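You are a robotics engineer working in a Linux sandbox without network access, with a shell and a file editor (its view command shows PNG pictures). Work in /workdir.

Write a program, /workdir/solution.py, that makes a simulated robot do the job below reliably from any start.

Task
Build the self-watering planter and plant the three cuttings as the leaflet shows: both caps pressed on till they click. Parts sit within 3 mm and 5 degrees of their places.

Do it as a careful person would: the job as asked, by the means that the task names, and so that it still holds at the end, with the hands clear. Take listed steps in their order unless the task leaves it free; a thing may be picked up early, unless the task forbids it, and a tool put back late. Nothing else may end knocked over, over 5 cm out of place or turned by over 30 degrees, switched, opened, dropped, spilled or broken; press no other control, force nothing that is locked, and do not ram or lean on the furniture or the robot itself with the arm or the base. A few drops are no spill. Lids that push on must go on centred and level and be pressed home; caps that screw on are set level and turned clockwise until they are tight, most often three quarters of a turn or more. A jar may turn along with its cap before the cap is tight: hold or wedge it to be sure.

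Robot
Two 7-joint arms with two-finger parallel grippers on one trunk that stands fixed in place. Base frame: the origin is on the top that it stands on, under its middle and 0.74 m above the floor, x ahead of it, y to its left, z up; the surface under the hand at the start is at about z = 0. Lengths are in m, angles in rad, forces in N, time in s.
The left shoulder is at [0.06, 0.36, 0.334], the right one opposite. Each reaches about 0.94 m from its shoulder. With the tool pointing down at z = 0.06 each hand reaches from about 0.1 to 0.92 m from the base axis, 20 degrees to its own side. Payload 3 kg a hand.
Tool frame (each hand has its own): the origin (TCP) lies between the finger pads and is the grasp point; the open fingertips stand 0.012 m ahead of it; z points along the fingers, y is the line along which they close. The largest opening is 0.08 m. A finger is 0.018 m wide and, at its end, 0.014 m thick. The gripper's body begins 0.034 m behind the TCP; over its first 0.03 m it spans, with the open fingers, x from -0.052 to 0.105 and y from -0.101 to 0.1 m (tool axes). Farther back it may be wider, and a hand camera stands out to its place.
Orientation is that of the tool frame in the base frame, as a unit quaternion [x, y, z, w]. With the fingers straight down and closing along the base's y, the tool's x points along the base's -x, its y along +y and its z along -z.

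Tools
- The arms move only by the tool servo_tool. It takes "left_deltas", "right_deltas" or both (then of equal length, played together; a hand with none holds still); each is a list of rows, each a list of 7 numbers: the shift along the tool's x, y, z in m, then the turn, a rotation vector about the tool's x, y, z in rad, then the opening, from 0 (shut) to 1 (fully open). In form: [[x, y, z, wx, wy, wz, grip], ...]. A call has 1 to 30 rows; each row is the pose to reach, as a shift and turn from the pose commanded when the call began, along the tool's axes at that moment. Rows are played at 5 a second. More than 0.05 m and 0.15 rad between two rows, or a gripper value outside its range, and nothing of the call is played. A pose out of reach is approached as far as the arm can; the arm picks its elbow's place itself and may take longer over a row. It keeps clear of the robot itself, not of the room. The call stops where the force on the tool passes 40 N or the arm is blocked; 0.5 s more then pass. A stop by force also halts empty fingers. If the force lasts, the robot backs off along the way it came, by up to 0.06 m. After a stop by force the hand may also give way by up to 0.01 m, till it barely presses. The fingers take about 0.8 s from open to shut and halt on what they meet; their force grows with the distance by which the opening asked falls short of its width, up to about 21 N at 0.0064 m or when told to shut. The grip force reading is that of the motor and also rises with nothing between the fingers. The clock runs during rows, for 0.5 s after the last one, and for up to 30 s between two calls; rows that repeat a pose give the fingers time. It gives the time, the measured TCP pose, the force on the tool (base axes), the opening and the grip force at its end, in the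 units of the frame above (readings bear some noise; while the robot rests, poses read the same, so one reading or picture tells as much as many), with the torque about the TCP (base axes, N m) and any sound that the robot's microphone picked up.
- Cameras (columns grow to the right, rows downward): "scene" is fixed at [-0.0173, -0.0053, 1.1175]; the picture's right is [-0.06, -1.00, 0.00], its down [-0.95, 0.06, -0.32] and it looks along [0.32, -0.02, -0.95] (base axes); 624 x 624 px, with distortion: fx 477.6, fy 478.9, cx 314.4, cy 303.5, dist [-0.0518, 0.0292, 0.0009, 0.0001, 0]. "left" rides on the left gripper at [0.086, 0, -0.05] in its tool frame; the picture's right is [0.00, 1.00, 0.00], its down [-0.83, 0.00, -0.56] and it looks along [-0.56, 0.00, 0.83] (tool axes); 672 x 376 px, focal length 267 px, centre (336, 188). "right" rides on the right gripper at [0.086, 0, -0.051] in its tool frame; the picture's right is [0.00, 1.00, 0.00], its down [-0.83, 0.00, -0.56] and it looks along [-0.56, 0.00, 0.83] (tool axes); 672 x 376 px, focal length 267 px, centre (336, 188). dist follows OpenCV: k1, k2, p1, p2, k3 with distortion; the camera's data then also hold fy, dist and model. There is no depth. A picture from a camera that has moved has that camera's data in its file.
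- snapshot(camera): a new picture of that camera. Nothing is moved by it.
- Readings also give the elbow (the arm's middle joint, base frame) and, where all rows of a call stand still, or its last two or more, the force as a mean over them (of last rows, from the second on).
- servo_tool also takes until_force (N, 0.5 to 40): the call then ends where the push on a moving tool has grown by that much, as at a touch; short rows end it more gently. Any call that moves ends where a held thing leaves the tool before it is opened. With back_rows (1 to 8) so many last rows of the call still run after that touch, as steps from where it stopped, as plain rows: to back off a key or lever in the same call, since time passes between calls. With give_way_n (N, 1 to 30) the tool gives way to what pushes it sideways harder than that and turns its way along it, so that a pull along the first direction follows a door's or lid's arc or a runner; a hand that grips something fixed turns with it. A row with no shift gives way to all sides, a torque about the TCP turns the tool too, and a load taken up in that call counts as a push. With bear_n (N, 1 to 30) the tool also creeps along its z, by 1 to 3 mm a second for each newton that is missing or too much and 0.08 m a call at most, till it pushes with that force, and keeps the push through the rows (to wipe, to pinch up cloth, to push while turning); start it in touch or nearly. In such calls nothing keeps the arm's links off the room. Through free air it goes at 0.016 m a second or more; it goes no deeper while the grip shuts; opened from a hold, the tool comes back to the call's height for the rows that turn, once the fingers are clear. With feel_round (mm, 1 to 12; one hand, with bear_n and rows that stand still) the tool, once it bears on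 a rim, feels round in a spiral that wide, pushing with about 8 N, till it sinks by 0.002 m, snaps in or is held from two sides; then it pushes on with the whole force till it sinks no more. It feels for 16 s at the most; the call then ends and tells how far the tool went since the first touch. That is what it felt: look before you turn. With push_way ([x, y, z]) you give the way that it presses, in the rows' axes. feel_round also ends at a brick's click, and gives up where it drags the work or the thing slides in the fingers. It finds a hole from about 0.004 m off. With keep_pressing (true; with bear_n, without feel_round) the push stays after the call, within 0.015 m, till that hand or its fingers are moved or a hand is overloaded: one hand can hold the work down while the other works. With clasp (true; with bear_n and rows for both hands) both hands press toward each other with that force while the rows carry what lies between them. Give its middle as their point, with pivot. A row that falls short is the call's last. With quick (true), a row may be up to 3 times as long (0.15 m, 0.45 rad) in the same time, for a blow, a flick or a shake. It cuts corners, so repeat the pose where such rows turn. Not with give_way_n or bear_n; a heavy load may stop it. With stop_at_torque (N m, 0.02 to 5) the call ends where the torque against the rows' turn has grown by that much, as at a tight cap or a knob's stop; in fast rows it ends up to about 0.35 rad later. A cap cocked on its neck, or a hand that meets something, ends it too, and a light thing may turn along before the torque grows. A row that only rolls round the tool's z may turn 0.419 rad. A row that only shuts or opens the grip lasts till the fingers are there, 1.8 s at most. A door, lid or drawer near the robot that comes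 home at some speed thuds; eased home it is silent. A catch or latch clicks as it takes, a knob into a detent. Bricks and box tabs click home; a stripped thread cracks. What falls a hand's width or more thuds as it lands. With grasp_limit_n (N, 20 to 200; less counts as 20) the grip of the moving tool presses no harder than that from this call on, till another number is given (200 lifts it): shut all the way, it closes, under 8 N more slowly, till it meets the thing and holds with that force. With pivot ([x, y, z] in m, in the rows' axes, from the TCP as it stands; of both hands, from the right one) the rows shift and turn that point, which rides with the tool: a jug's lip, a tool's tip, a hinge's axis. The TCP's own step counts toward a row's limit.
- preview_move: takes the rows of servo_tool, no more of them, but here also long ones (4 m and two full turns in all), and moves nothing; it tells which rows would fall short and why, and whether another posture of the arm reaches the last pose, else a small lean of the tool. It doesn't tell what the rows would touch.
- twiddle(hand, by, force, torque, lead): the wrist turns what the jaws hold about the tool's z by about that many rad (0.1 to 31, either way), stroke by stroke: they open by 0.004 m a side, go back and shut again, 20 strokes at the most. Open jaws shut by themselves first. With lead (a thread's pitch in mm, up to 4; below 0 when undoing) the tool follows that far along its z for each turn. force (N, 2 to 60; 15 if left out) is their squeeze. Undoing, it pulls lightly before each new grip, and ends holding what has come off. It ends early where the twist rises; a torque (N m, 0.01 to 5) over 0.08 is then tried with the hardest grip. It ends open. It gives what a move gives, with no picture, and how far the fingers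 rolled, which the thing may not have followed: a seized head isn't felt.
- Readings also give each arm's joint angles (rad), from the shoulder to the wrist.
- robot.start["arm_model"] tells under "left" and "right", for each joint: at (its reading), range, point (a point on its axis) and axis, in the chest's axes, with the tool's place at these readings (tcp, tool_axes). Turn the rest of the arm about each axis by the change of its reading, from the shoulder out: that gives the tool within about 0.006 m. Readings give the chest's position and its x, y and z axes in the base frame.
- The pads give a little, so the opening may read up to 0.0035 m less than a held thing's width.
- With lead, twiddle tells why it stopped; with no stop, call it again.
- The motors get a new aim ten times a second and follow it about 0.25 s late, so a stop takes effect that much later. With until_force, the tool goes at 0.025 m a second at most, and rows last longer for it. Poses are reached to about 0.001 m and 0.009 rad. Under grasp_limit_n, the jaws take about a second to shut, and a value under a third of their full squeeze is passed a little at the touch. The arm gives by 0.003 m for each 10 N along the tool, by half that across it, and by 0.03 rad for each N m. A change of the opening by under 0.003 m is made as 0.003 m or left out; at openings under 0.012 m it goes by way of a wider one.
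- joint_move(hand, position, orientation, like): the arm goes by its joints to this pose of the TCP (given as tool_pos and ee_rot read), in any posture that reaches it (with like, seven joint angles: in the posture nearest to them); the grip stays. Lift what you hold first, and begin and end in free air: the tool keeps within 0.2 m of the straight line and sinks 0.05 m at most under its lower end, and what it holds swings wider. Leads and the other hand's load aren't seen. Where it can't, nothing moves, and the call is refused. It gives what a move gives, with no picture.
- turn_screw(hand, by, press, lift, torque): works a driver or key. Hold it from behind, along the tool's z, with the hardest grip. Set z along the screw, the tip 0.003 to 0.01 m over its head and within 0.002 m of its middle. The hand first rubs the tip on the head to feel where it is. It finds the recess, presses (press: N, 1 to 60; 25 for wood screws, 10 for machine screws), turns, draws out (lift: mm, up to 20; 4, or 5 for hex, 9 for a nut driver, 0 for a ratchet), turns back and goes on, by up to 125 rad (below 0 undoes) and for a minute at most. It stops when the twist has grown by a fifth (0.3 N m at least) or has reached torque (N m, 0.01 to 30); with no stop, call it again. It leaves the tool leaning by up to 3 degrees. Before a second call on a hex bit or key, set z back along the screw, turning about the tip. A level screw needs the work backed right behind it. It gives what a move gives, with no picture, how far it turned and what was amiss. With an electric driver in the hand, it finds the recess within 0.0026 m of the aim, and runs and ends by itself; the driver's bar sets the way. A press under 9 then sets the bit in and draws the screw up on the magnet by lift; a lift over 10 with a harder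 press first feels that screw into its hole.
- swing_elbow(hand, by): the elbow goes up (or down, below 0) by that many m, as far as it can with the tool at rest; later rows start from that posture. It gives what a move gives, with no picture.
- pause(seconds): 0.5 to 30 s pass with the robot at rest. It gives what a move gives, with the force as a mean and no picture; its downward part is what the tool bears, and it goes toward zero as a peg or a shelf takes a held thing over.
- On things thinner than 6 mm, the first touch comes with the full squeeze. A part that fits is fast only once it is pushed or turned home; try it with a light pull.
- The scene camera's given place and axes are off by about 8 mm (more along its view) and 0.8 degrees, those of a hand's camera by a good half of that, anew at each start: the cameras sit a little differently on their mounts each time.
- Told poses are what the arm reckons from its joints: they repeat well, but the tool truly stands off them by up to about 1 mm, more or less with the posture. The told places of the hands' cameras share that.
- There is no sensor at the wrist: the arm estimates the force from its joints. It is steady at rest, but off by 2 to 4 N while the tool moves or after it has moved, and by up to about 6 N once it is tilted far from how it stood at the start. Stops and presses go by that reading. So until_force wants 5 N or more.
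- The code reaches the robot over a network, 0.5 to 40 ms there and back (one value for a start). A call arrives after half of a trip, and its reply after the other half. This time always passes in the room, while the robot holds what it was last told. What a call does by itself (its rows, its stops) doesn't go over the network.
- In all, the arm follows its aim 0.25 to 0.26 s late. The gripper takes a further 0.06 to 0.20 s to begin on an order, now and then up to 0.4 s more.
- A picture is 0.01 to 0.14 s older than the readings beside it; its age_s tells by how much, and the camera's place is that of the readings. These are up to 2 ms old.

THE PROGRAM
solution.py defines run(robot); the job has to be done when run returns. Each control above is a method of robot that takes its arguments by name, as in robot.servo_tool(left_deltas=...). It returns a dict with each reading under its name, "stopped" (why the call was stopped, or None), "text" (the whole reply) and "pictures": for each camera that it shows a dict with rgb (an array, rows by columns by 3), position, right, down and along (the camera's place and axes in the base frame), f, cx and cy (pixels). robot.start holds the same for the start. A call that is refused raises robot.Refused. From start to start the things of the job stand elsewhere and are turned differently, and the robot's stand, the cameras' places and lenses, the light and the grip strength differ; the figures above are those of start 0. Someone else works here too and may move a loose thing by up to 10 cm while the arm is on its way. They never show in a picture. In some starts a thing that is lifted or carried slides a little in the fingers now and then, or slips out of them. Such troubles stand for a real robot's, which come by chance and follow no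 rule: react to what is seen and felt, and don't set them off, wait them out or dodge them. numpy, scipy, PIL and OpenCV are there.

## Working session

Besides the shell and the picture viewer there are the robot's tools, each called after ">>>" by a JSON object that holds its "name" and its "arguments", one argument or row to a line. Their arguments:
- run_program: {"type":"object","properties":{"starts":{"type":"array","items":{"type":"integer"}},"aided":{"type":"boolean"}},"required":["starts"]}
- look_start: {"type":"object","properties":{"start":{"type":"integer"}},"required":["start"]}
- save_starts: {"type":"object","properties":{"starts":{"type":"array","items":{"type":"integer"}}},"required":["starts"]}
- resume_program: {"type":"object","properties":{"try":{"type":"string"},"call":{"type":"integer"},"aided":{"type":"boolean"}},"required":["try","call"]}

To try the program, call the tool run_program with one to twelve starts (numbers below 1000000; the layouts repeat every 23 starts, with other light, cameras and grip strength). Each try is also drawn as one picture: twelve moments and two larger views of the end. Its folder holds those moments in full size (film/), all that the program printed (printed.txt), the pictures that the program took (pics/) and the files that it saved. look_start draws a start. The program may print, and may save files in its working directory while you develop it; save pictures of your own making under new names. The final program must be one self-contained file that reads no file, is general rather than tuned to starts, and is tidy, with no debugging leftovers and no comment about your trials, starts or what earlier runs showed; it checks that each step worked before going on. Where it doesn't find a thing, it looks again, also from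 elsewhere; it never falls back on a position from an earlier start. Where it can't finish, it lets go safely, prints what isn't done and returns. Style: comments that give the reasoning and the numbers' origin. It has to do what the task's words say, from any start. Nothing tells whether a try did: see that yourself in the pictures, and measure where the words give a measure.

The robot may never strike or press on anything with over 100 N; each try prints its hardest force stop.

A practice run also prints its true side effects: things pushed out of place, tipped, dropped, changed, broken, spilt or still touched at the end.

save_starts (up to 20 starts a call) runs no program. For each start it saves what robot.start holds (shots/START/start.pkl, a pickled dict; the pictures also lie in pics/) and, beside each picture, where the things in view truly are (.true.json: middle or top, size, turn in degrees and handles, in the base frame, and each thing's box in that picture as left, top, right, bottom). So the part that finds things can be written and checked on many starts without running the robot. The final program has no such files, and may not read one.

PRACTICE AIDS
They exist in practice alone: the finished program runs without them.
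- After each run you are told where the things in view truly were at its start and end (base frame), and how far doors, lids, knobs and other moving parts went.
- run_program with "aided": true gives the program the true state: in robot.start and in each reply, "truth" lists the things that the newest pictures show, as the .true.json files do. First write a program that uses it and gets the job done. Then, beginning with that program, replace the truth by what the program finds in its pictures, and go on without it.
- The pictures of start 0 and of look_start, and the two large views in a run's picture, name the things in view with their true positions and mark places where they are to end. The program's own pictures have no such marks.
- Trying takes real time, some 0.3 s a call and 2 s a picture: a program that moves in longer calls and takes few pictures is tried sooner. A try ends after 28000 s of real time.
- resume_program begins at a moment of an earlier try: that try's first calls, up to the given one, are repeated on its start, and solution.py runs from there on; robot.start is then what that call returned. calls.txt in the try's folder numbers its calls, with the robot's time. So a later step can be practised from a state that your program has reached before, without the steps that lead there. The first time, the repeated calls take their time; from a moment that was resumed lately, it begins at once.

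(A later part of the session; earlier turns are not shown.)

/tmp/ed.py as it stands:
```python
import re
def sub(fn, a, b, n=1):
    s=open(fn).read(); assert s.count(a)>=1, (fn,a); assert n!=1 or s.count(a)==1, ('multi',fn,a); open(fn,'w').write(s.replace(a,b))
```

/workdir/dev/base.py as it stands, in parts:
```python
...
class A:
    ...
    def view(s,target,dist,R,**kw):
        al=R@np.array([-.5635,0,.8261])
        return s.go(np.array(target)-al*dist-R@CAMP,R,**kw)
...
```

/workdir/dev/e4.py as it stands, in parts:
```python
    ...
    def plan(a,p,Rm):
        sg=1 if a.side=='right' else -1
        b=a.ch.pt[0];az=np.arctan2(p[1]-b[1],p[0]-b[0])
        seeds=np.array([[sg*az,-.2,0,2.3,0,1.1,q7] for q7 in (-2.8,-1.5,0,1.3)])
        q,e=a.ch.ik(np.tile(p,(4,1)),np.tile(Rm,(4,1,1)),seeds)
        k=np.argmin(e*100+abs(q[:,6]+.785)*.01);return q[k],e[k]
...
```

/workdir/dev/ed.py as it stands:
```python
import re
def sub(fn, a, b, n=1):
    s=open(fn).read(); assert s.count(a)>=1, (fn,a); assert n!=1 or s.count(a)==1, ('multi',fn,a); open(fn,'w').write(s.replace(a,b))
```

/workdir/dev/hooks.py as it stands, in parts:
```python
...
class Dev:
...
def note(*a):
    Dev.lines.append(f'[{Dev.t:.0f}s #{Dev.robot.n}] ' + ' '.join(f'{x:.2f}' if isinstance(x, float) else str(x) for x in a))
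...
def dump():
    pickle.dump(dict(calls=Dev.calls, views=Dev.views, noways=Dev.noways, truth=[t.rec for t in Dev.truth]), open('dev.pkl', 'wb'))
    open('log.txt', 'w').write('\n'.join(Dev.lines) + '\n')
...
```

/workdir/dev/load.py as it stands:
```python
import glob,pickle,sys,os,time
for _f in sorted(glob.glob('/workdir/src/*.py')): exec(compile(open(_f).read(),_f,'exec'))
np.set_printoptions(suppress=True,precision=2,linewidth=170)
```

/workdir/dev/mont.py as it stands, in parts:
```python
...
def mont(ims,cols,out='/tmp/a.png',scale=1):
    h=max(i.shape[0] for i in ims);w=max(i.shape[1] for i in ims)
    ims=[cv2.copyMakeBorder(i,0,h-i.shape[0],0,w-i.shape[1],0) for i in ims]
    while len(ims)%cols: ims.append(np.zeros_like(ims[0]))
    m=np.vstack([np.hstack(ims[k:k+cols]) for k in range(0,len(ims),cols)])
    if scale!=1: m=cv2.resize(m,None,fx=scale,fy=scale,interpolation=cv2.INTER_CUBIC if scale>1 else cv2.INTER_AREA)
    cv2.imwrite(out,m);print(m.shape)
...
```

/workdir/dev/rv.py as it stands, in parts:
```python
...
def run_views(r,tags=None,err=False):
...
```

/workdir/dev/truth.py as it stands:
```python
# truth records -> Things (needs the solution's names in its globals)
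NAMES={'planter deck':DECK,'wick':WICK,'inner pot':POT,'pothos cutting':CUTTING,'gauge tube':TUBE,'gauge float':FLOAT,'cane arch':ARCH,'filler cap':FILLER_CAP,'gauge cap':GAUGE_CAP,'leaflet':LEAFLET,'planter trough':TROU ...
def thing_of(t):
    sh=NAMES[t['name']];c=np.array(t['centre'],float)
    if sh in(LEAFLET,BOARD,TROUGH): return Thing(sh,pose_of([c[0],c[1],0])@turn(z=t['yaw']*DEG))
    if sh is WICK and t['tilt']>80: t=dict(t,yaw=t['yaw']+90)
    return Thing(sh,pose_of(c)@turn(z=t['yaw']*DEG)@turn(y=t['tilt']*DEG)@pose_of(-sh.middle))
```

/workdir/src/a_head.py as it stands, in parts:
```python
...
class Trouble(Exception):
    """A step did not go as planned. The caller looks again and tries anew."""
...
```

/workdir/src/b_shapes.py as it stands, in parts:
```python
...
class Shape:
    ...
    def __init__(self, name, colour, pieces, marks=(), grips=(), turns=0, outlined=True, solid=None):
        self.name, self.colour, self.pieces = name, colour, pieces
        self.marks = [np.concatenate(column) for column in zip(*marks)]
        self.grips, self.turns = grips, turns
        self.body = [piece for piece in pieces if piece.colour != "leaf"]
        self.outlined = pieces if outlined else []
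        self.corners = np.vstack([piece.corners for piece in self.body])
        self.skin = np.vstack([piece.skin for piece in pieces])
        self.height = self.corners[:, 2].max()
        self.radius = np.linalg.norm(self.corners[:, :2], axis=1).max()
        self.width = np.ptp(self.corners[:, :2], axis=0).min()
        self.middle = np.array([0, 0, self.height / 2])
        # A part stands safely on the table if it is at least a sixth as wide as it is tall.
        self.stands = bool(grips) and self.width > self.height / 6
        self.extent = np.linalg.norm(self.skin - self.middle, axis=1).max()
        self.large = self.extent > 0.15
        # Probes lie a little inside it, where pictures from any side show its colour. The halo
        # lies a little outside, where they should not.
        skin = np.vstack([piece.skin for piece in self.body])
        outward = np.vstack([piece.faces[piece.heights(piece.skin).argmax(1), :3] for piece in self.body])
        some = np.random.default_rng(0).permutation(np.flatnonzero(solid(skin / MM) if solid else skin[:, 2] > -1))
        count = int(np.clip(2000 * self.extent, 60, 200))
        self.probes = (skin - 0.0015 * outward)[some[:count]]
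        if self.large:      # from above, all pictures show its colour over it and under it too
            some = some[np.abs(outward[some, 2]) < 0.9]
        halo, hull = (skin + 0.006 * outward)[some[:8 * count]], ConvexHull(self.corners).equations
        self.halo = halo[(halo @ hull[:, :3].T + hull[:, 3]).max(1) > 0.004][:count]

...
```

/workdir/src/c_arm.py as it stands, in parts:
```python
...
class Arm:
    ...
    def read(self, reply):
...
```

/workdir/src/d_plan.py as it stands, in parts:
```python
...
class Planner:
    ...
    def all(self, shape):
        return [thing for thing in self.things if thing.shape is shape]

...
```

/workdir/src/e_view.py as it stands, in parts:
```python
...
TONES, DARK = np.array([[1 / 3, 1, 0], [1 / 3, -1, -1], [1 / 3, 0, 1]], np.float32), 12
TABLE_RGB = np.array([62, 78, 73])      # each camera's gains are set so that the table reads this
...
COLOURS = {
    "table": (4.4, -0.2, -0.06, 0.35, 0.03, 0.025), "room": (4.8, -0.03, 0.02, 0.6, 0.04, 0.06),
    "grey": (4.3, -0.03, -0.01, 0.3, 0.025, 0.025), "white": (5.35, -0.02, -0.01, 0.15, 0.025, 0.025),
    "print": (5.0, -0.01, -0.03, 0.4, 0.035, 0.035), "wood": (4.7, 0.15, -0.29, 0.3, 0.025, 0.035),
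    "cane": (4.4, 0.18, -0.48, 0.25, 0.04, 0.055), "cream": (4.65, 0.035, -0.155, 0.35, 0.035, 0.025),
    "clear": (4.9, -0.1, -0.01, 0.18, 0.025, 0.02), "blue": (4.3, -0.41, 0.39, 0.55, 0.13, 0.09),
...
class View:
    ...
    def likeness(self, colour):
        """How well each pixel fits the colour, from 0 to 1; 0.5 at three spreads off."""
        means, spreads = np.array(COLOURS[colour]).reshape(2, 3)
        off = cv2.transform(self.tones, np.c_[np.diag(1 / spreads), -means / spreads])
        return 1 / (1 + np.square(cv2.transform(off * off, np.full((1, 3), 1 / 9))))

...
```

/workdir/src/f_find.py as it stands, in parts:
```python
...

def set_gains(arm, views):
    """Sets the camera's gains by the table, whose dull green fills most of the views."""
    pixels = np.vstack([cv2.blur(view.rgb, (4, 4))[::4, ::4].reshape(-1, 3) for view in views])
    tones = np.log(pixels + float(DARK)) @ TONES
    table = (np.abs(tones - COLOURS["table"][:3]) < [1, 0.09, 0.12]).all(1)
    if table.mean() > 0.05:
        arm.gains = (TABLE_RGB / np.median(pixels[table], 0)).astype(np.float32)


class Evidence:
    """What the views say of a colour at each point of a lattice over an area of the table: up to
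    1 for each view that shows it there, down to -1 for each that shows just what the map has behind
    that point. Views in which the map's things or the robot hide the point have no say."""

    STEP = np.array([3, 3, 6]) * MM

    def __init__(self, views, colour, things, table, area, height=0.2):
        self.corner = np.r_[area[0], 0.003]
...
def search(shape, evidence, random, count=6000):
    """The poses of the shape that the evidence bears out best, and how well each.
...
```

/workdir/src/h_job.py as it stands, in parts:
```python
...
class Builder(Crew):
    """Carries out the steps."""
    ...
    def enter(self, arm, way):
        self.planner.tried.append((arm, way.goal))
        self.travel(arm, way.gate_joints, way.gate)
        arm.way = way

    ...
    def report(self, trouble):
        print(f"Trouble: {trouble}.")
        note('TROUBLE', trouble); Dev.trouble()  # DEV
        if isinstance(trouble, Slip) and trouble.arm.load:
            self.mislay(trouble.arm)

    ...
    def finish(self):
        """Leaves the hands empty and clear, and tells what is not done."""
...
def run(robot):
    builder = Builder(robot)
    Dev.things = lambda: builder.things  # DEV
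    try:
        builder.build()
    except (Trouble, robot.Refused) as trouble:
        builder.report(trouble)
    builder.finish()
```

```bash
cd /workdir && cut -c1-200 runs/030_start139/log.txt | grep -v "view cost" | head -70
```

```text
[1s #1]   arrived 1 [-0.5 -0.3 -0.1] 0.00
[3s #3]   arrived 1 [ 0.3  0.4 -0.1] 0.00
[10s #7]   arrived 1 [ 0.  -0.3 -0.3] 0.14
[12s #10]   arrived 1 [-0.4 -0.2  0.3] 0.32
[15s #13]   posture left [-4.7  0.   4.6 -0.1  0.1  0.2 -0.3] [ 0.5 -0.1  0.   2.1  0.3  1.8  0.4]
[15s #13]   arrived 1 [-0.6  0.  -0.2] 0.12
[17s #16]   arrived 1 [ 0.1  0.3 -0.7] 0.30
[22s #20]   arrived 1 [ 0.4 -0.5  0.3] 0.17
[24s #23]   arrived 1 [-0.7 -0.1  0.4] 0.27
[27s #26]   arrived 1 [-0.5  0.7 -0.1] 0.14
[30s #29]   arrived 1 [ 0.8 -0.2 -0.2] 0.32
[36s #34]   arrived 1 [-0.3  0.5 -0.1] 0.26
[39s #37]   arrived 1 [ 0.2 -0.1  0.1] 0.16
[40s #39] table [ -76. -255.  767.  852.]
[43s #40]   arrived 1 [-0.1 -0.2 -0.3] 0.13
[46s #43]   arrived 1 [-0.4 -0.3  0. ] 0.42
[48s #46]   arrived 1 [ 0.1  0.2 -0.2] 0.30
[53s #50]   arrived 1 [-0.4  0.4 -0. ] 0.34
[56s #53]   arrived 1 [-0.3  0.4 -0.1] 0.37
[61s #57]   posture right [-7.6 -0.3  7.7  0.5 -0.  -0.3  0.3] [ 0.2  0.  -0.   1.  -0.2  2.4  0. ]
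[66s #59]   arrived 2 [ 0.7 -0.1  0.5] 0.13
[68s #62]   arrived 1 [-0.1 -0.5  0.2] 0.27
[71s #65]   arrived 1 [ 0.4 -0.1 -0.2] 0.08
[77s #70]   posture right [-4.4  0.1  4.7  0.1 -1.2  0.   1. ] [1.1 0.3 0.  1.9 0.1 1.2 0.2]
[77s #70]   arrived 1 [-0.   0.2 -0.3] 0.16
[80s #73]   arrived 1 [-0.4 -0.3 -0.3] 0.16
[82s #75] calib 0.95 [array([-0.5,  4. , -0.3]), array([-2.3,  0. ,  0.6])] [294.  199.8   0. ]
[82s #75] find parts board [ 329. -145.   15.] True 1.76/0.39@328,-145,14/0 1.24/0.39@319,-134,15/0 None
[82s #75] find deck [371. 606.  18.] True 2.07/0.51@371,605,18/0 1.52/0.51@371,605,18/0 [-0.8 -0.2  0. ] tilt 0.0/0 yaw 75.1/75.0
[82s #75] find leaflet [660. 148. 133.] True 1.51/0.44@659,147,132/0 None
[82s #75] find cane arch [414. -83.  92.] True 1.65/0.35@414,-82,92/0 1.61/0.36@413,-207,92/0 [-1.   0.4  0.4] tilt 0.0/0 yaw -90.0/-90.0
[82s #75] find cane arch [ 414. -208.   92.] True 1.58/0.35@413,-207,92/0 [-1.2  0.3  0.1] tilt 0.0/0 yaw 89.9/-90.0
[82s #75] find pot [450. 249.  20.] True 1.99/0.50@449,249,20/0 1.97/0.49@401,157,20/0 [-1.2  0.   0. ] tilt 0.0/0
[82s #75] find pot [401. 158.  20.] True 1.97/0.49@401,157,20/0 1.88/0.45@410,360,20/0 [-0.9 -0.3  0. ] tilt 0.0/0
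[82s #75] find pot [411. 361.  20.] True 1.89/0.45@410,360,20/0 1.38/0.39@410,360,45/178 [-1.2 -0.3  0. ] tilt 0.0/0
[82s #75] find gauge tube [520. -38.  48.] True 1.97/0.51@520,-37,47/0 1.77/0.41@520,-37,47/0 [-1.5  0.1 -0.5] tilt 0.0/0
[82s #75] find gauge float [ 234. -190.   58.] True 1.81/0.40@233,-189,58/0 1.45/0.35@234,-189,68/0 [-1.   0.   0.2] tilt 0.0/0
[82s #75] find filler cap [178. 372.  10.] True 2.03/0.53@178,372,10/0 1.97/0.51@178,372,10/0 [-1.   0.2  0. ] tilt 0.0/0
[82s #75] find cutting [ 72. 101.  60.] False 1.61/0.32@71,101,60/0 1.55/0.29@123,-38,60/0 [-1.1 -2.6  0. ] tilt 0.0/0 yaw 120.6/121.0
[82s #75] find cutting [123. -39.  60.] False 1.56/0.29@123,-38,60/0 1.05/0.35@136,-18,48/52 [ 0.4 -1.9  0. ] tilt 0.0/0 yaw -174.8/-175.0
[82s #75] find cutting None None 0.66/0.21@669,-66,146/36 0.60/0.21@646,-68,60/0 None
[82s #75] find wick [157. 268.  18.] True 1.86/0.43@156,268,18/0 1.81/0.41@156,268,18/0 [-1.1  0.2  0. ] tilt 0.0/0
[82s #75] find wick [ 153. -206.   18.] True 1.56/0.32@152,-206,18/0 1.52/0.29@152,-206,18/0 [-1.1 -0.1  0. ] tilt 0.0/0
[82s #75] find wick [-33. -62.  18.] False 0.87/0.24@-33,-62,18/0 0.83/0.24@-47,-67,15/130 [-187.3  143.8    0. ] tilt 0.0/0
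[82s #75] find gauge cap [122. 633.  19.] False 1.18/0.22@121,633,19/0 0.98/0.18@107,635,24/41 [ 8.8 -7.7  4. ] tilt 0.0/90
[112s #76]   arrived 1 [-0.3  0.2  0. ] 0.16
[127s #86]   posture left [-9.5  0.1  9.6 -0.1 -0.   0.1 -0.1] [ 1.4 -0.   0.   2.2  0.6  1.   1.3]
[127s #86]   arrived 4 [-0.5 -0.4  0.2] 0.17
[132s #90]   arrived 1 [-1.  -0.4  0.1] 0.13
[145s #98]   arrived 1 [ 0.1 -0.4 -0.1] 0.26
[149s #101]   arrived 1 [-0.1 -0.7 -0.5] 0.38
[155s #105]   posture left [-6.5  0.1  6.6 -0.3  0.3  0.3 -0. ] [ 0.8 -0.1  0.   2.2 -0.1  1.  -0.7]
[156s #106]   arrived 1 [-0.   0.   0.2] 0.23
[184s #121]   arrived 11 [-0.1 -0.1 -0. ] 0.11
[192s #127]   arrived 2 [-0.1 -0.1 -0.4] 0.10
[198s #131]   arrived 1 [ 0.2 -0.1  0.5] 0.28
[202s #135]   posture left [ 4.6  0.1 -4.7 -0.1  0.8  0.  -0.6] [ 0.1  0.1  0.   2.  -0.1  0.8 -2.9]
[202s #135]   arrived 1 [ 0.3  0.3 -0.3] 0.24
[206s #139]   arrived 2 [ 0.4  0.2 -0.2] 0.31
[211s #143]   arrived 1 [ 0.1  0.2 -0.4] 0.43
[214s #146]   arrived 1 [-0.5 -0.5  0.2] 0.18
[218s #149]   arrived 1 [ 0.2  0.  -0.2] 0.17
[222s #152]   posture left [-14.2  -0.   14.4   0.   -0.2  -0.    0.2] [-0.6 -0.   0.   2.2 -0.6  1.  -1.2]
[222s #152]   arrived 1 [ 0.9 -1.2  0.2] 0.37
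[227s #156]   arrived 1 [ 0.  -0.2 -0.3] 0.22
[228s #158] find cutting None None  None
[243s #166]   posture left [-8.7  0.   8.9 -0.  -0.9 -0.   0.9] [-0.   0.  -0.   2.   0.   0.9 -2. ]
[245s #167]   posture left [-18.1   0.1  18.2  -0.2  -0.3   0.1   0.2] [ 0.3  0.  -0.   2.1  0.1  1.  -1.3]
[250s #170]   arrived 2 [ 0.2 -0.3 -0. ] 0.19
[255s #174]   posture left [ 6.4  0.1 -6.4 -0.2  0.5  0.2 -0.2] [0.9 0.1 0.  2.1 0.  1.  0.6]
```

```bash
cd /workdir && cat dev/rv.py dev/show.py; grep -n "DEV" src/f_find.py src/g_crew.py | cut -c1-220
```

```text
# load the views of a run
from load import *
from mont import *
from oldviews import draw,ortho
exec(open('/workdir/dev/truth.py').read())
SH={s.name:s for s in NAMES.values()}
class FA:
    def __init__(s,side): s.side=side;s.gains=np.ones(3,np.float32);s.camera_error=np.eye(4);s.width=.08;s.pose=np.eye(4);s.hold=np.eye(4);s.mount=pose_of([.0863,.0003,-.0506],np.array([[0,1,0],[-.8261,0,-.5635],[-.5635,0,.8261]]).T)
def rundir(r): return glob.glob(f"/workdir/runs/{int(r):03d}_*" if isinstance(r,int) else f"/workdir/runs/{r[0]:03d}_start{r[1]}")[0]
def run_views(r,tags=None,err=False):
    D=rundir(r);d=pickle.load(open(D+'/dev.pkl','rb'));A={s:FA(s) for s in('left','right')};V=[]
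    F=sorted((f for f in glob.glob(D+'/pics/*.png') if not os.path.basename(f).startswith('000') and 'scene' not in f),key=lambda f:int(os.path.basename(f).split('_')[0]))[-len(d['views']):]
    for e,f in zip(d['views'],F):
        if tags and not any(t in e['tag'] for t in tags): continue
        a=A[e['side']];a.width=e['width'];a.hold=e['hold'];a.mount=e.get('mount',a.mount)
        if err: a.camera_error=e['err']
        if 'gains' in e: a.gains=e['gains']
        pic=dict(e['pic'],rgb=cv2.imread(f)[...,::-1].copy())
        v=View(a,pic,e['balls'],e['held'] and Thing(SH[e['held']],np.eye(4)));v.e=e;v.tag=e['tag'];v.n=e['n'];V.append(v)
        v.things=[]
        for n,p,f,h in e['things']: t=Thing(SH[n],p);t.fitted=f;t.held=h;v.things.append(t)
    return V,A,[thing_of(t) for t in d['truth']]
# ./py dev/show.py run start tagsubstr|#n,n [scale] [x0,y0,x1,y1] : views with the model edges of the map as it was at the NEXT view
from rv import *
r=(int(sys.argv[1]),int(sys.argv[2]));key=sys.argv[3];sc=int(sys.argv[4]) if len(sys.argv)>4 else 2
box=tuple(map(int,sys.argv[5].split(','))) if len(sys.argv)>5 and sys.argv[5]!='-' else None
cols=int(sys.argv[6]) if len(sys.argv)>6 else 3
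V,A,T=run_views(r,err=True);ims=[]
for k,v in enumerate(V):
    if (key[0]=='#' and str(v.n) in key[1:].split(',')) or (key[0]!='#' and key in v.tag):
        v.arm.camera_error=v.e['err']
        th=[t for t in v.things if not t.held]
        if v.held:
            nx=V[k+1].e if k+1<len(V) and V[k+1].e['held'] else v.e
            th.append(Thing(v.held.shape,v.tool@nx['hold']))
        im=draw(v,[] if os.environ.get('RAW') else [t for t in th if t.shape not in(LEAFLET,)],sc,box);cv2.putText(im,f'{v.n} {v.tag}',(3,14),0,.5,(0,255,255));ims.append(im)
mont(ims,cols)
src/f_find.py:207:    find.log = []  # DEV
src/f_find.py:220:        find.log.append((whole, merit, *thing.middle / MM, tilt_of(thing.pose) / DEG))  # DEV
src/g_crew.py:42:            Dev.noway(self, arm, joints)  # DEV
src/g_crew.py:45:        if pose is not None: note('  arrived', len(route), (arm.pose - pose)[:3, 3] / MM, gap_between(arm.pose, pose)[1] / DEG)  # DEV
src/g_crew.py:76:            if thing.lost: note('  MISSED', thing.shape.name, thing.middle / MM, Dev.err(thing))  # DEV
src/g_crew.py:94:            note('  view cost', _)  # DEV
src/g_crew.py:100:                note('  view failed', __import__('sys').exc_info()[1])  # DEV
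src/g_crew.py:102:        note('  no view', cameras[0, :3, 3] / MM)  # DEV
src/g_crew.py:141:        Dev.tag = 'survey'  # DEV
src/g_crew.py:156:        note('table', self.planner.table.ravel() / MM)  # DEV
src/g_crew.py:162:                Dev.tag = 'calib'  # DEV
src/g_crew.py:167:                note('calib', support, [a.camera_error[:3, 3] / MM for a in self.arms], self.trough.pose[:3, 3] / MM)  # DEV
src/g_crew.py:188:            if found is not False and found is not np.False_: note('find', thing.shape.name, found and (found.middle / MM).round(), found and found.sure, Dev.top(), found and Dev.err(thing))  # DEV
src/g_crew.py:192:        Dev.tag = 'inspect ' + thing.shape.name  # DEV
src/g_crew.py:203:        note('inspect', thing.shape.name, len(views), found and (found.middle / MM).round(), Dev.top(), Dev.err(thing))  # DEV
src/g_crew.py:220:                Dev.tag = 'near ' + lost[0].shape.name  # DEV
src/g_crew.py:225:                Dev.tag = 'sweep'  # DEV
src/g_crew.py:241:        note('  measure', thing.shape.name, support, count, colour, (trial.pose - thing.pose)[:3, 3] / MM, 'err', Dev.err(trial))  # DEV
```

```bash
cd /workdir && export OMP_NUM_THREADS=1 && cat > /tmp/p3.py <<'E'
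from rv import *
V,A,T=run_views((30,139),tags=['survey'])
ims=[]
for v in V:
    a=cv2.resize(v.rgb,None,fx=.5,fy=.5);b=(cv2.resize(v.likeness('table'),None,fx=.5,fy=.5)*255).astype(np.uint8)
    im=np.hstack([a,np.dstack([b]*3)]).copy();cv2.putText(im,f'{v.n} {v.arm.side}',(3,14),0,.5,(255,255,0));ims.append(im)
print({s:a.gains for s,a in A.items()})
mont(ims,2)
E
cat dev/mont.py | head -20; ./py /tmp/p3.py
```

```text
import cv2,numpy as np,sys
def mont(ims,cols,out='/tmp/a.png',scale=1):
    h=max(i.shape[0] for i in ims);w=max(i.shape[1] for i in ims)
    ims=[cv2.copyMakeBorder(i,0,h-i.shape[0],0,w-i.shape[1],0) for i in ims]
    while len(ims)%cols: ims.append(np.zeros_like(ims[0]))
    m=np.vstack([np.hstack(ims[k:k+cols]) for k in range(0,len(ims),cols)])
    if scale!=1: m=cv2.resize(m,None,fx=scale,fy=scale,interpolation=cv2.INTER_CUBIC if scale>1 else cv2.INTER_AREA)
    cv2.imwrite(out,m);print(m.shape)
def bright(i,g=1.5): return np.clip(255*(i/255.)**(1/g),0,255).astype(np.uint8)
{'left': array([1.05, 1.07, 1.16], dtype=float32), 'right': array([1., 1., 1.], dtype=float32)}
(940, 1344, 3)
```

View /tmp/a.png

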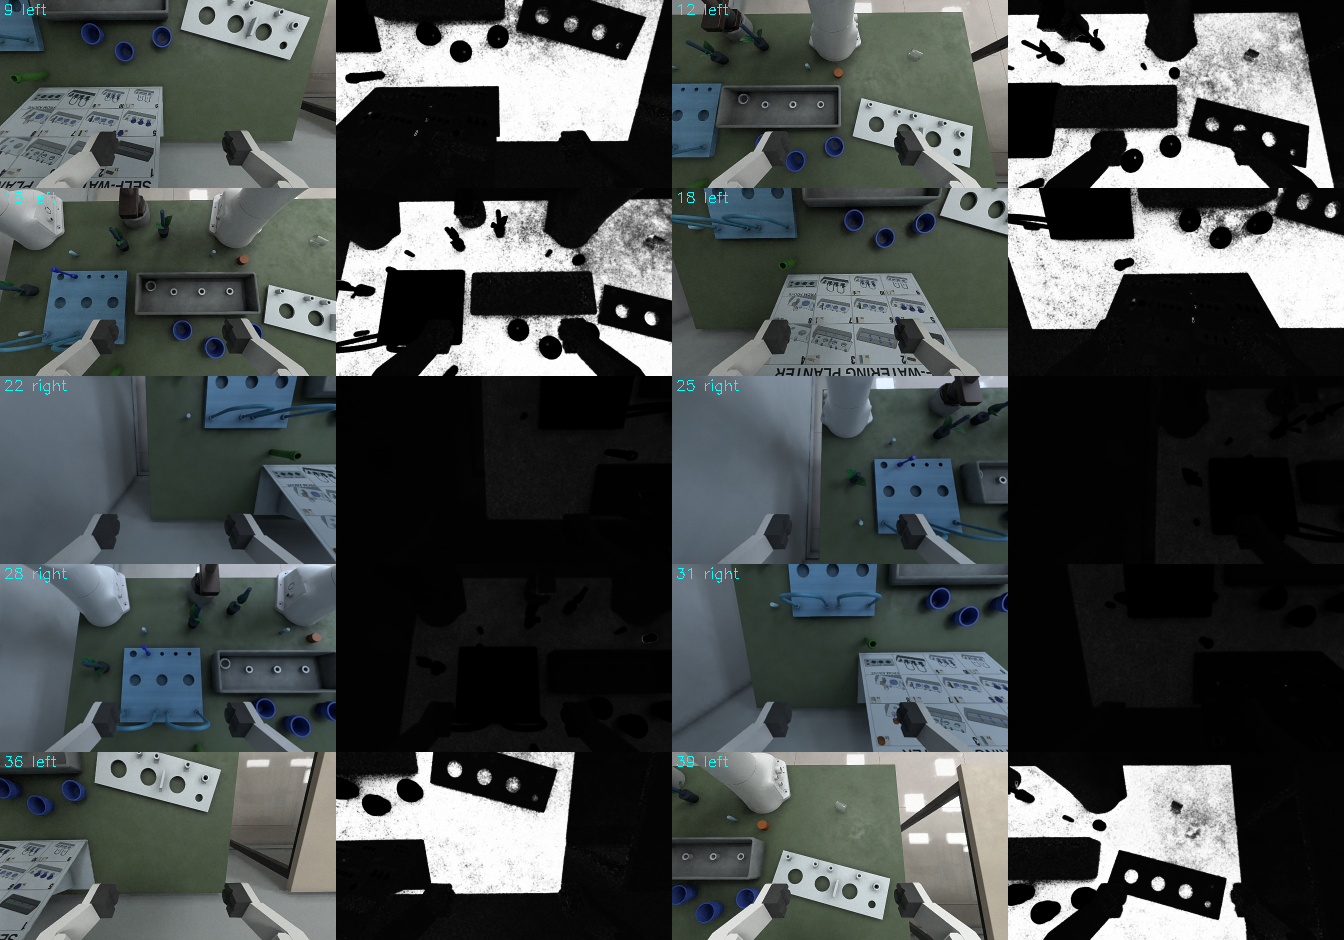

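```bash
cd /workdir && export OMP_NUM_THREADS=1 && cat > /tmp/p4.py <<'E'
from rv import *
import re as _re
np.set_printoptions(precision=2,suppress=True,linewidth=200)
out={}
for D in sorted(glob.glob('/workdir/runs/0[23]*_start*')):
    m=_re.search(r'(\d+)_start(\d+)',D);r=(int(m[1]),int(m[2]))
    if r[0]<21 or r[0] in(23,25,27,29) or r[1] in out: continue
    try: V,A,T=run_views(r,tags=['survey'])
    except Exception as e: print(r,e);continue
    for side in A:
        vs=[v for v in V if v.arm.side==side][:4]
        out.setdefault(r[1],[]).append((side,[(v.rgb[::2,::2].copy(),v.told) for v in vs],A[side].gains))
pickle.dump(out,open('/tmp/gains.pkl','wb'))
G=np.array([g for s in out for _,_,g in out[s]]);L=np.log(G);c=np.c_[L.mean(1),L[:,0]-L[:,1],L[:,2]-L[:,1]]
print(len(G),c.mean(0),c.std(0),c.min(0),c.max(0))
im=np.median([rgb for s in out for _,vs,_ in out[s] for rgb,_ in vs],0).astype(np.uint8)
mont([cv2.resize(im[...,::-1],None,fx=2,fy=2)],1)
E
./py /tmp/p4.py
```

```text
88 [-0.03  0.01  0.01] [0.11 0.02 0.03] [-0.42 -0.06 -0.09] [0.21 0.06 0.1 ]
(376, 672, 3)
```

View /tmp/a.png

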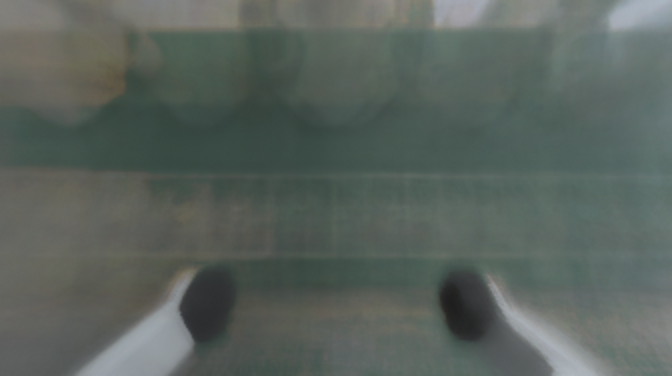

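```bash
cd /workdir && export OMP_NUM_THREADS=1 && cat > /tmp/p5.py <<'E'
from rv import *
np.set_printoptions(precision=3,suppress=True,linewidth=200)
out=pickle.load(open('/tmp/gains.pkl','rb'))
def tones(p): return np.log(p+12.)@TONES
rows=[]
for s in out:
    for side,vs,g in out[s]:
        px=np.vstack([cv2.blur(rgb,(2,2))[::2,::2].reshape(-1,3) for rgb,_ in vs]);t=tones(px)
        f=np.median([tones(rgb[170:182,62:76].reshape(-1,3).mean(0)) for rgb,_ in vs]+[tones(rgb[170:182,260:274].reshape(-1,3).mean(0)) for rgb,_ in vs],0)
        H,xe,ye=np.histogram2d(t[:,1],t[:,2],bins=np.arange(-.5,.5,.01));H=cv2.GaussianBlur(H,(0,0),1.5)
        pk=np.argwhere((H==cv2.dilate(H,np.ones((7,7))))&(H>0.1*H.max()));pk=pk[np.argsort(-H[tuple(pk.T)])][:3]
        tt=tones(TABLE_RGB/g);rows.append(np.r_[f,tt])
        if s in(139,93,24) or abs(tt[1]+.19)>.04 or abs(tt[2]+.06)>.06: print(s,side,'finger',f,'table',tt,'modes',[(xe[i].round(2).item(),ye[j].round(2).item(),round(H[i,j]/H.max(),2).item()) for i,j in pk],len(vs))
R=np.array(rows);d=R[:,3:]-R[:,:3];print(R.mean(0),R.std(0),'\n',np.median(d,0),d.std(0),np.sort(d,0)[[0,1,-2,-1]])
E
./py /tmp/p5.py
```

```text
4 left finger [ 5.276 -0.067  0.07 ] table [ 4.545 -0.24  -0.03 ] modes [(-0.24, -0.04, 1.0), (-0.05, 0.03, 0.96), (0.13, -0.26, 0.17)] 4
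6 left finger [ 5.267 -0.069  0.026] table [ 4.517 -0.243 -0.082] modes [(-0.24, -0.08, 1.0), (-0.06, -0.01, 0.97), (0.13, -0.31, 0.16)] 4
12 left finger [ 5.025 -0.072  0.108] table [ 4.471 -0.239  0.021] modes [(-0.24, 0.01, 1.0), (-0.07, 0.08, 0.93), (-0.13, 0.15, 0.29)] 4
12 right finger [ 5.152 -0.071  0.081] table [ 4.355 -0.238 -0.024] modes [(-0.07, 0.06, 1.0), (-0.25, -0.03, 0.64), (0.12, -0.23, 0.17)] 4
24 left finger [ 5.005  0.026 -0.001] table [ 4.329 -0.156 -0.115] modes [(0.04, -0.04, 1.0), (-0.15, -0.11, 0.98), (0.22, -0.33, 0.2)] 4
24 right finger [ 4.835 -0.089  0.057] table [ 4.416 -0.196 -0.057] modes [(-0.08, 0.03, 1.0), (-0.25, -0.04, 0.36), (0.1, -0.23, 0.1)] 4
34 left finger [ 5.116  0.024 -0.013] table [ 4.626 -0.154 -0.123] modes [(-0.15, -0.12, 1.0), (0.03, -0.05, 0.99), (0.21, -0.35, 0.13)] 4
48 left finger [ 5.279 -0.058  0.055] table [ 4.538 -0.231 -0.03 ] modes [(-0.25, -0.05, 1.0), (-0.03, 0.01, 0.88), (0.13, -0.27, 0.18)] 4
53 left finger [ 5.19  -0.069  0.034] table [ 4.465 -0.234 -0.065] modes [(-0.24, -0.07, 1.0), (-0.05, -0.01, 0.9), (0.13, -0.3, 0.13)] 4
65 left finger [ 5.104 -0.06   0.035] table [ 4.465 -0.234 -0.065] modes [(-0.23, -0.07, 1.0), (-0.05, 0.0, 0.91), (0.14, -0.3, 0.11)] 4
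66 left finger [ 5.047 -0.073  0.054] table [ 4.43  -0.231 -0.044] modes [(-0.25, -0.06, 1.0), (-0.06, 0.01, 1.0), (0.13, -0.28, 0.21)] 4
69 left finger [ 5.164  0.017 -0.034] table [ 4.667 -0.166 -0.146] modes [(-0.16, -0.15, 1.0), (0.03, -0.07, 0.95), (0.21, -0.38, 0.14)] 4
116 left finger [ 5.428 -0.094  0.046] table [ 4.786 -0.252  0.008] modes [(-0.29, -0.02, 1.0), (-0.09, 0.05, 0.85), (-0.01, -0.01, 0.32)] 4
139 left finger [ 4.773 -0.018 -0.021] table [ 4.341 -0.18  -0.125] modes [(-0.01, -0.05, 1.0), (-0.2, -0.13, 0.96), (0.18, -0.34, 0.19)] 4
139 right finger [ 4.715  0.065 -0.084] table [ 4.416 -0.196 -0.057] modes [(0.08, -0.11, 1.0), (-0.11, -0.19, 0.33)] 4
93 left finger [ 4.915 -0.077  0.064] table [ 4.541 -0.253 -0.03 ] modes [(-0.26, -0.04, 1.0), (-0.06, 0.03, 0.89), (0.12, -0.26, 0.2)] 4
93 right finger [ 5.058 -0.088  0.084] table [ 4.416 -0.196 -0.057] modes [(-0.08, 0.06, 1.0), (-0.26, -0.02, 0.38)] 4
[ 5.022 -0.039  0.025  4.441 -0.202 -0.066] [0.166 0.029 0.033 0.098 0.02  0.026] 
 [-0.571 -0.165 -0.096] [0.149 0.022 0.028] [[-0.866 -0.261 -0.151]
 [-0.855 -0.224 -0.141]
 [-0.294 -0.106 -0.003]
 [-0.11  -0.097  0.027]]
```

```bash
cd /workdir && export OMP_NUM_THREADS=1 && cat > /tmp/p6.py <<'E'
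from rv import *
np.set_printoptions(precision=3,suppress=True,linewidth=200)
out=pickle.load(open('/tmp/gains.pkl','rb'))
R=[]
for s in out:
    for side,vs,g in out[s]:
        px=np.vstack([cv2.blur(rgb,(2,2))[::2,::2].reshape(-1,3) for rgb,_ in vs]);t=np.log(px+12.)@TONES
        old=(np.abs(t-COLOURS['table'][:3])<[1,.09,.12]).all(1)
        green=t[np.argsort(t[:,1])[len(t)//30:len(t)//8]]
        new=(np.abs(t-np.median(green,0))<[1,.09,.12]).all(1)
        d=np.log(np.median(px[new],0)/np.median(px[old],0))@TONES
        R.append(np.r_[d,new.mean()])
        if np.abs(d[1:]).max()>.015 or abs(d[0])>.04: print(s,side,d,old.mean(),new.mean())
R=np.array(R);print(np.median(R,0),R.std(0),R[:,3].min())
E
./py /tmp/p6.py
```

```text
9 right [-0.009 -0.015 -0.013] 0.4173473910840932 0.4008991894630192
10 right [-0.016 -0.034 -0.014] 0.3036505825734549 0.29508611955420466
12 right [-0.011 -0.018 -0.014] 0.39140070921985815 0.3684777102330294
24 left [0.036 0.022 0.003] 0.3464570668693009 0.43275075987841943
34 left [0.047 0.007 0.017] 0.3544674518743668 0.4247878672745694
34 right [0.005 0.015 0.   ] 0.28580927051671734 0.3223942502532928
44 right [ 0.005 -0.015 -0.015] 0.35700037993920974 0.37968591691995945
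61 right [-0.005  0.015  0.015] 0.4322283434650456 0.4163975430597771
62 left [-0.031 -0.019 -0.013] 0.4688608156028369 0.4279223657548126
64 right [-0.005  0.016  0.016] 0.3514279381965552 0.3544041286727457
67 left [-0.005  0.    -0.016] 0.35858345997973656 0.35809270516717323
116 left [-0.081 -0.024 -0.009] 0.34816679331306993 0.4287613981762918
116 right [-0.027 -0.021 -0.025] 0.277593085106383 0.3015292553191489
139 right [ 0.072  0.01  -0.004] 0.013028748733535968 0.2923790526849038
93 right [-0.006 -0.018  0.   ] 0.2962892603850051 0.2935030395136778
[0.    0.    0.    0.392] [0.015 0.008 0.007 0.049] 0.28921289260385
```

```bash
cd /workdir && cat > /tmp/e6.py <<'E'
from ed import sub
f='/workdir/src/f_find.py'
s=open(f).read()
a=s.index('def set_gains');b=s.index('class Evidence')
s=s[:a]+'''def set_gains(arm, views):
    """Sets the camera's gains by the table. Its dull green fills a quarter of the views at least,
    and only a few small things are greener, whatever the camera's cast."""
    pixels = np.vstack([cv2.blur(view.rgb.astype(np.float32), (4, 4))[::4, ::4].reshape(-1, 3) for view in views])
    tones = np.log(pixels + DARK) @ TONES
    green = tones[np.argsort(tones[:, 1])[len(tones) // 30:len(tones) // 8]]
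    table = (np.abs(tones - np.median(green, 0)) < [1, 0.09, 0.12]).all(1)
    arm.gains = (TABLE_RGB / np.median(pixels[table], 0)).astype(np.float32)


'''+s[b:]
open(f,'w').write(s)
f='/workdir/src/b_shapes.py'
sub(f,"self.stands = bool(grips) and self.width > self.height / 6","self.stands = bool(grips and self.width > self.height / 6)")
E
./py /tmp/e6.py; grep -H "TROUBLE" runs/0[23]*_start*/log.txt | sed -E 's/runs\/([0-9a-z_]+)\/log.txt:/\1 /' | grep -v "no grip is to be had on the filler" | cut -c1-130; cat runs/029*/printed.txt | grep Trouble | sort | uniq -c; cat dev/r_run.py dev/hooks.py
```

```text
021_start15 [746s #480] TROUBLE something is not where it was
021_start15 [1070s #666] TROUBLE the left arm finds no free way
021_start15 [1077s #667] TROUBLE the left arm finds no free way
021_start17 [688s #460] TROUBLE something is not where it was
021_start3 [551s #353] TROUBLE the left arm finds no free way
021_start6 [264s #188] TROUBLE a part slipped out of the right hand
021_start9 [396s #264] TROUBLE no grip is to be had on the wick
021_start9 [447s #281] TROUBLE no grip is to be had on the wick
021_start9 [495s #299] TROUBLE no grip is to be had on the wick
021_start9 [548s #319] TROUBLE no grip is to be had on the wick
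021_start9 [636s #366] TROUBLE no grip is to be had on the wick
022_start1     note('TROUBLE', trouble); Dev.trouble()  # DEV
022_start10 [529s #343] TROUBLE the left hand was stopped: out of reach
022_start10 [564s #366] TROUBLE the left hand was stopped: out of reach
022_start10 [860s #567] TROUBLE a part slipped out of the right hand
022_start10 [1080s #705] TROUBLE a part slipped out of the left hand
022_start10 [1359s #911] TROUBLE the gauge cap is not to be found
022_start19 [1038s #648] TROUBLE a part slipped out of the left hand
022_start20 [418s #291] TROUBLE something is not where it was
022_start8 [949s #600] TROUBLE a part slipped out of the right hand
024_start24 [707s #412] TROUBLE the right hand was stopped: out of reach
024_start24     note('TROUBLE', trouble); Dev.trouble()  # DEV
024_start30 [562s #341] TROUBLE the left hand was stopped: out of reach
024_start30 [599s #347] TROUBLE the left hand was stopped: out of reach
024_start30 [635s #353] TROUBLE the left hand was stopped: out of reach
024_start32 [428s #270] TROUBLE the left hand was stopped: out of reach
024_start32 [462s #279] TROUBLE the left hand was stopped: out of reach
024_start32 [714s #433] TROUBLE something is not where it was
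024_start33 [569s #371] TROUBLE the left hand was stopped: stopped (left hand): the force on the tool passed its limit at 40 N (th
024_start33 [571s #372] TROUBLE the left hand was stopped: stopped (left hand): the force on the tool passed its limit at 40 N (th
024_start33 [572s #373] TROUBLE the left hand was stopped: stopped (left hand): the force on the tool passed its limit at 47 N (th
024_start33 [580s #376] TROUBLE the left hand was stopped: stopped (left hand): the force on the tool passed its limit at 45 N (th
024_start33 [588s #382] TROUBLE the left hand was stopped: stopped in row 2 (left hand): the force on the tool passed its limit at
024_start33 [588s #382] TROUBLE no grip is to be had on the deck
024_start33 [678s #441] TROUBLE a part slipped out of the left hand
024_start33 [732s #477] TROUBLE the fingers did not close on the deck
024_start33     note('TROUBLE', trouble); Dev.trouble()  # DEV
024_start37 [1410s #903] TROUBLE something is not where it was
024_start37 [1497s #963] TROUBLE something is not where it was
024_start37 [1832s #1204] TROUBLE no grip is to be had on the cutting
024_start38 [1144s #725] TROUBLE a part slipped out of the right hand
024_start38 [1245s #782] TROUBLE a part slipped out of the right hand
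024_start38 [1494s #923] TROUBLE the cutting has slid too far in the fingers
024_start38 [1564s #971] TROUBLE something is not where it was
024_start38 [1615s #1014] TROUBLE no grip is to be had on the cutting
024_start38 [2102s #1193] TROUBLE the cutting is not to be found
026_start56 [422s #285] TROUBLE something is not where it was
028_start64 [625s #393] TROUBLE something is not where it was
030_start139 [486s #337] TROUBLE the cutting is not to be found
030_start78 [646s #420] TROUBLE something is not where it was
030_start93 [541s #311] TROUBLE the right hand was stopped: out of reach
     18 Trouble: no grip is to be had on the filler cap.
      1 Trouble: something is not where it was.
      3 Trouble: the right hand was stopped: out of reach.
_run = run
def run(robot):
    t0 = time.process_time()
    try: _run(Spy(robot))
    except Exception: note(traceback.format_exc()); print(Dev.lines[-1][-900:])
    note('cpu', time.process_time() - t0, 'MB', Dev.mem()); dump()


# ---- dev hooks
import pickle, time, traceback
np.set_printoptions(suppress=True, precision=1, linewidth=170)
class Dev:
    truth = []; views = []; lines = []; robot = None; tag = ''; last = None; t = 0
def note(*a):
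    Dev.lines.append(f'[{Dev.t:.0f}s #{Dev.robot.n}] ' + ' '.join(f'{x:.2f}' if isinstance(x, float) else str(x) for x in a))
def absorb(reply):
    for t in reply.get('truth') or []:
        if t['name'] in NAMES:
            n = thing_of(t); n.rec = t
            Dev.truth = [o for o in Dev.truth if not (o.shape is n.shape and np.linalg.norm(o.middle - n.middle) < .012)] + [n]
class Spy:
    def __init__(s, r): s.r = r; s.start = r.start; s.Refused = r.Refused; s.n = 0; Dev.robot = s; absorb(r.start)
    def __getattr__(s, name):
        def call(**k):
            s.n += 1
            if s.n > Dev.most_calls: raise RuntimeError('dev cap on calls')
            try: o = getattr(s.r, name)(**k)
            except s.r.Refused as e:
                note('REFUSED', name, str(e)[:160]); raise
            Dev.t = o.get('time_s', Dev.t)
            if name == 'snapshot': Dev.last = o; absorb(o)
            if o.get('stopped') and 'until_force' not in k: note('STOP', name, o['stopped'][:140])
            if name != 'preview_move' and 'out of reach' in o['text']: note('SHORT', o['text'][o['text'].index('out of reach') - 60:][:200].replace('\n', ' '))
            if 'heard' in o['text']: note('SOUND', name, o['text'][o['text'].index('heard'):][:80].replace('\n', ' '))
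            Dev.calls.append((s.n, name, {a: b for a, b in k.items() if 'deltas' not in a}, [o.get(x + y) for x in ('left', 'right') for y in ('_joint angles', '_force', '_tool_pos')]))
            return o
        return call
_view_init = View.__init__
def _spy_view(self, arm, picture, balls, held=None):
    _view_init(self, arm, picture, balls, held)
    self.n = Dev.robot.n; self.truth = Dev.last.get('truth')
    Dev.views.append(dict(n=self.n, side=arm.side, pic={k: v for k, v in picture.items() if k != 'rgb'}, pose=arm.pose.copy(), width=arm.width, balls=balls.astype(np.float32), truth=self.truth, tag=Dev.tag,
                          held=held and held.shape.name, hold=arm.hold.copy(), mount=arm.mount.copy(), err=arm.camera_error.copy(), gains=arm.gains.copy(), things=[(t.shape.name, t.pose.copy(), t.fitted, t.held) for t in getattr(Dev, 'things', lambda: [])() if not t.lost]))
View.__init__ = _spy_view
def dump():
    pickle.dump(dict(calls=Dev.calls, views=Dev.views, noways=Dev.noways, truth=[t.rec for t in Dev.truth]), open('dev.pkl', 'wb'))
    open('log.txt', 'w').write('\n'.join(Dev.lines) + '\n')
def _near(thing):
    c = [thing_of(t) for t in (Dev.last.get('truth') or []) if NAMES.get(t['name']) is thing.shape]; r = [t for t in (Dev.last.get('truth') or []) if NAMES.get(t['name']) is thing.shape]
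    if not c: return None, None
    k = int(np.argmin([np.linalg.norm(t.middle - thing.middle) for t in c])); return c[k], r[k]
def _err(thing):
    t, r = _near(thing)
    return None if t is None else f"{(thing.middle - t.middle) / MM} tilt {tilt_of(thing.pose) / DEG:.1f}/{r['tilt']}" + (f" yaw {yaw_of(thing.pose) / DEG:.1f}/{r['yaw']}" if thing.shape.turns else '')
def _rec(thing):
    t, r = _near(thing)
    return r and (r['centre'], r['foot_top_z'], r['tilt'], r['yaw'])
Dev.err = _err; Dev.rec = _rec
Dev.pit = lambda w: f"p{np.degrees(np.arctan2(np.hypot(*w.goal[:2, 2]) * np.sign(w.goal[2, 0]), -w.goal[2, 2])):.0f}y{np.degrees(np.arctan2(-w.goal[0, 1], w.goal[1, 1])):.0f}"
Dev.top = lambda: ' '.join('%.2f/%.2f@%d,%d,%d/%d' % l for l in sorted(find.log, reverse=True)[:2])
def _noway(c, arm, joints):
    note('NOWAY', arm.side, arm.joints, joints); Dev.noways.append(dict(side=arm.side, goal=joints, joints=[a.joints for a in c.arms], width=arm.width, fence=c.planner.fence, hold=arm.hold, things=[(t.shape.name, t.pose.copy(), t.held) for t in c.things]))
Dev.noway = _noway; Dev.noways = []
import resource
Dev.mem = lambda: resource.getrusage(resource.RUSAGE_SELF).ru_maxrss // 1024
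Dev.most_calls = 1700; Dev.troubles = 0
def _trouble():
    Dev.troubles += 1
    if Dev.troubles > 7: raise RuntimeError('dev cap on troubles')
Dev.trouble = _trouble
Dev.calls = []
```

```bash
cd /workdir && cat > /tmp/e7.py <<'E'
from ed import sub
f='/workdir/src/h_job.py'
sub(f,'''    except (Trouble, robot.Refused) as trouble:
        builder.report(trouble)
    builder.finish()''','''    except Exception as trouble:    # whatever it is, the hands still have to let go safely
        note(traceback.format_exc())  # DEV
        builder.report(trouble)
    builder.finish()''')
E
./py /tmp/e7.py
sed -i 's/if Dev.troubles > 7: raise/if Dev.troubles > Dev.most_troubles: raise/; s/^Dev.most_calls = 1700;/Dev.most_calls = 1700; Dev.most_troubles = 7;/' dev/hooks.py
cat > dev/r_fault.py <<'E'
# after the first pick of each shape, a Trouble: exercises recover / set_aside
Dev.most_calls, Dev.most_troubles = 2600, 19
_pick = Builder.pick; _seen = set()
def pick(self, plan):
    _pick(self, plan)
    if plan.thing.shape not in _seen and not isinstance(plan.place, Push):
        _seen.add(plan.thing.shape)
        self.enter(plan.arm, plan.put); self.planner.tried.pop()
        raise Trouble('injected with ' + plan.thing.shape.name)
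Builder.pick = pick
E
./build dev/r_fault.py dev/r_run.py
```

```text
2582 solution.py
```

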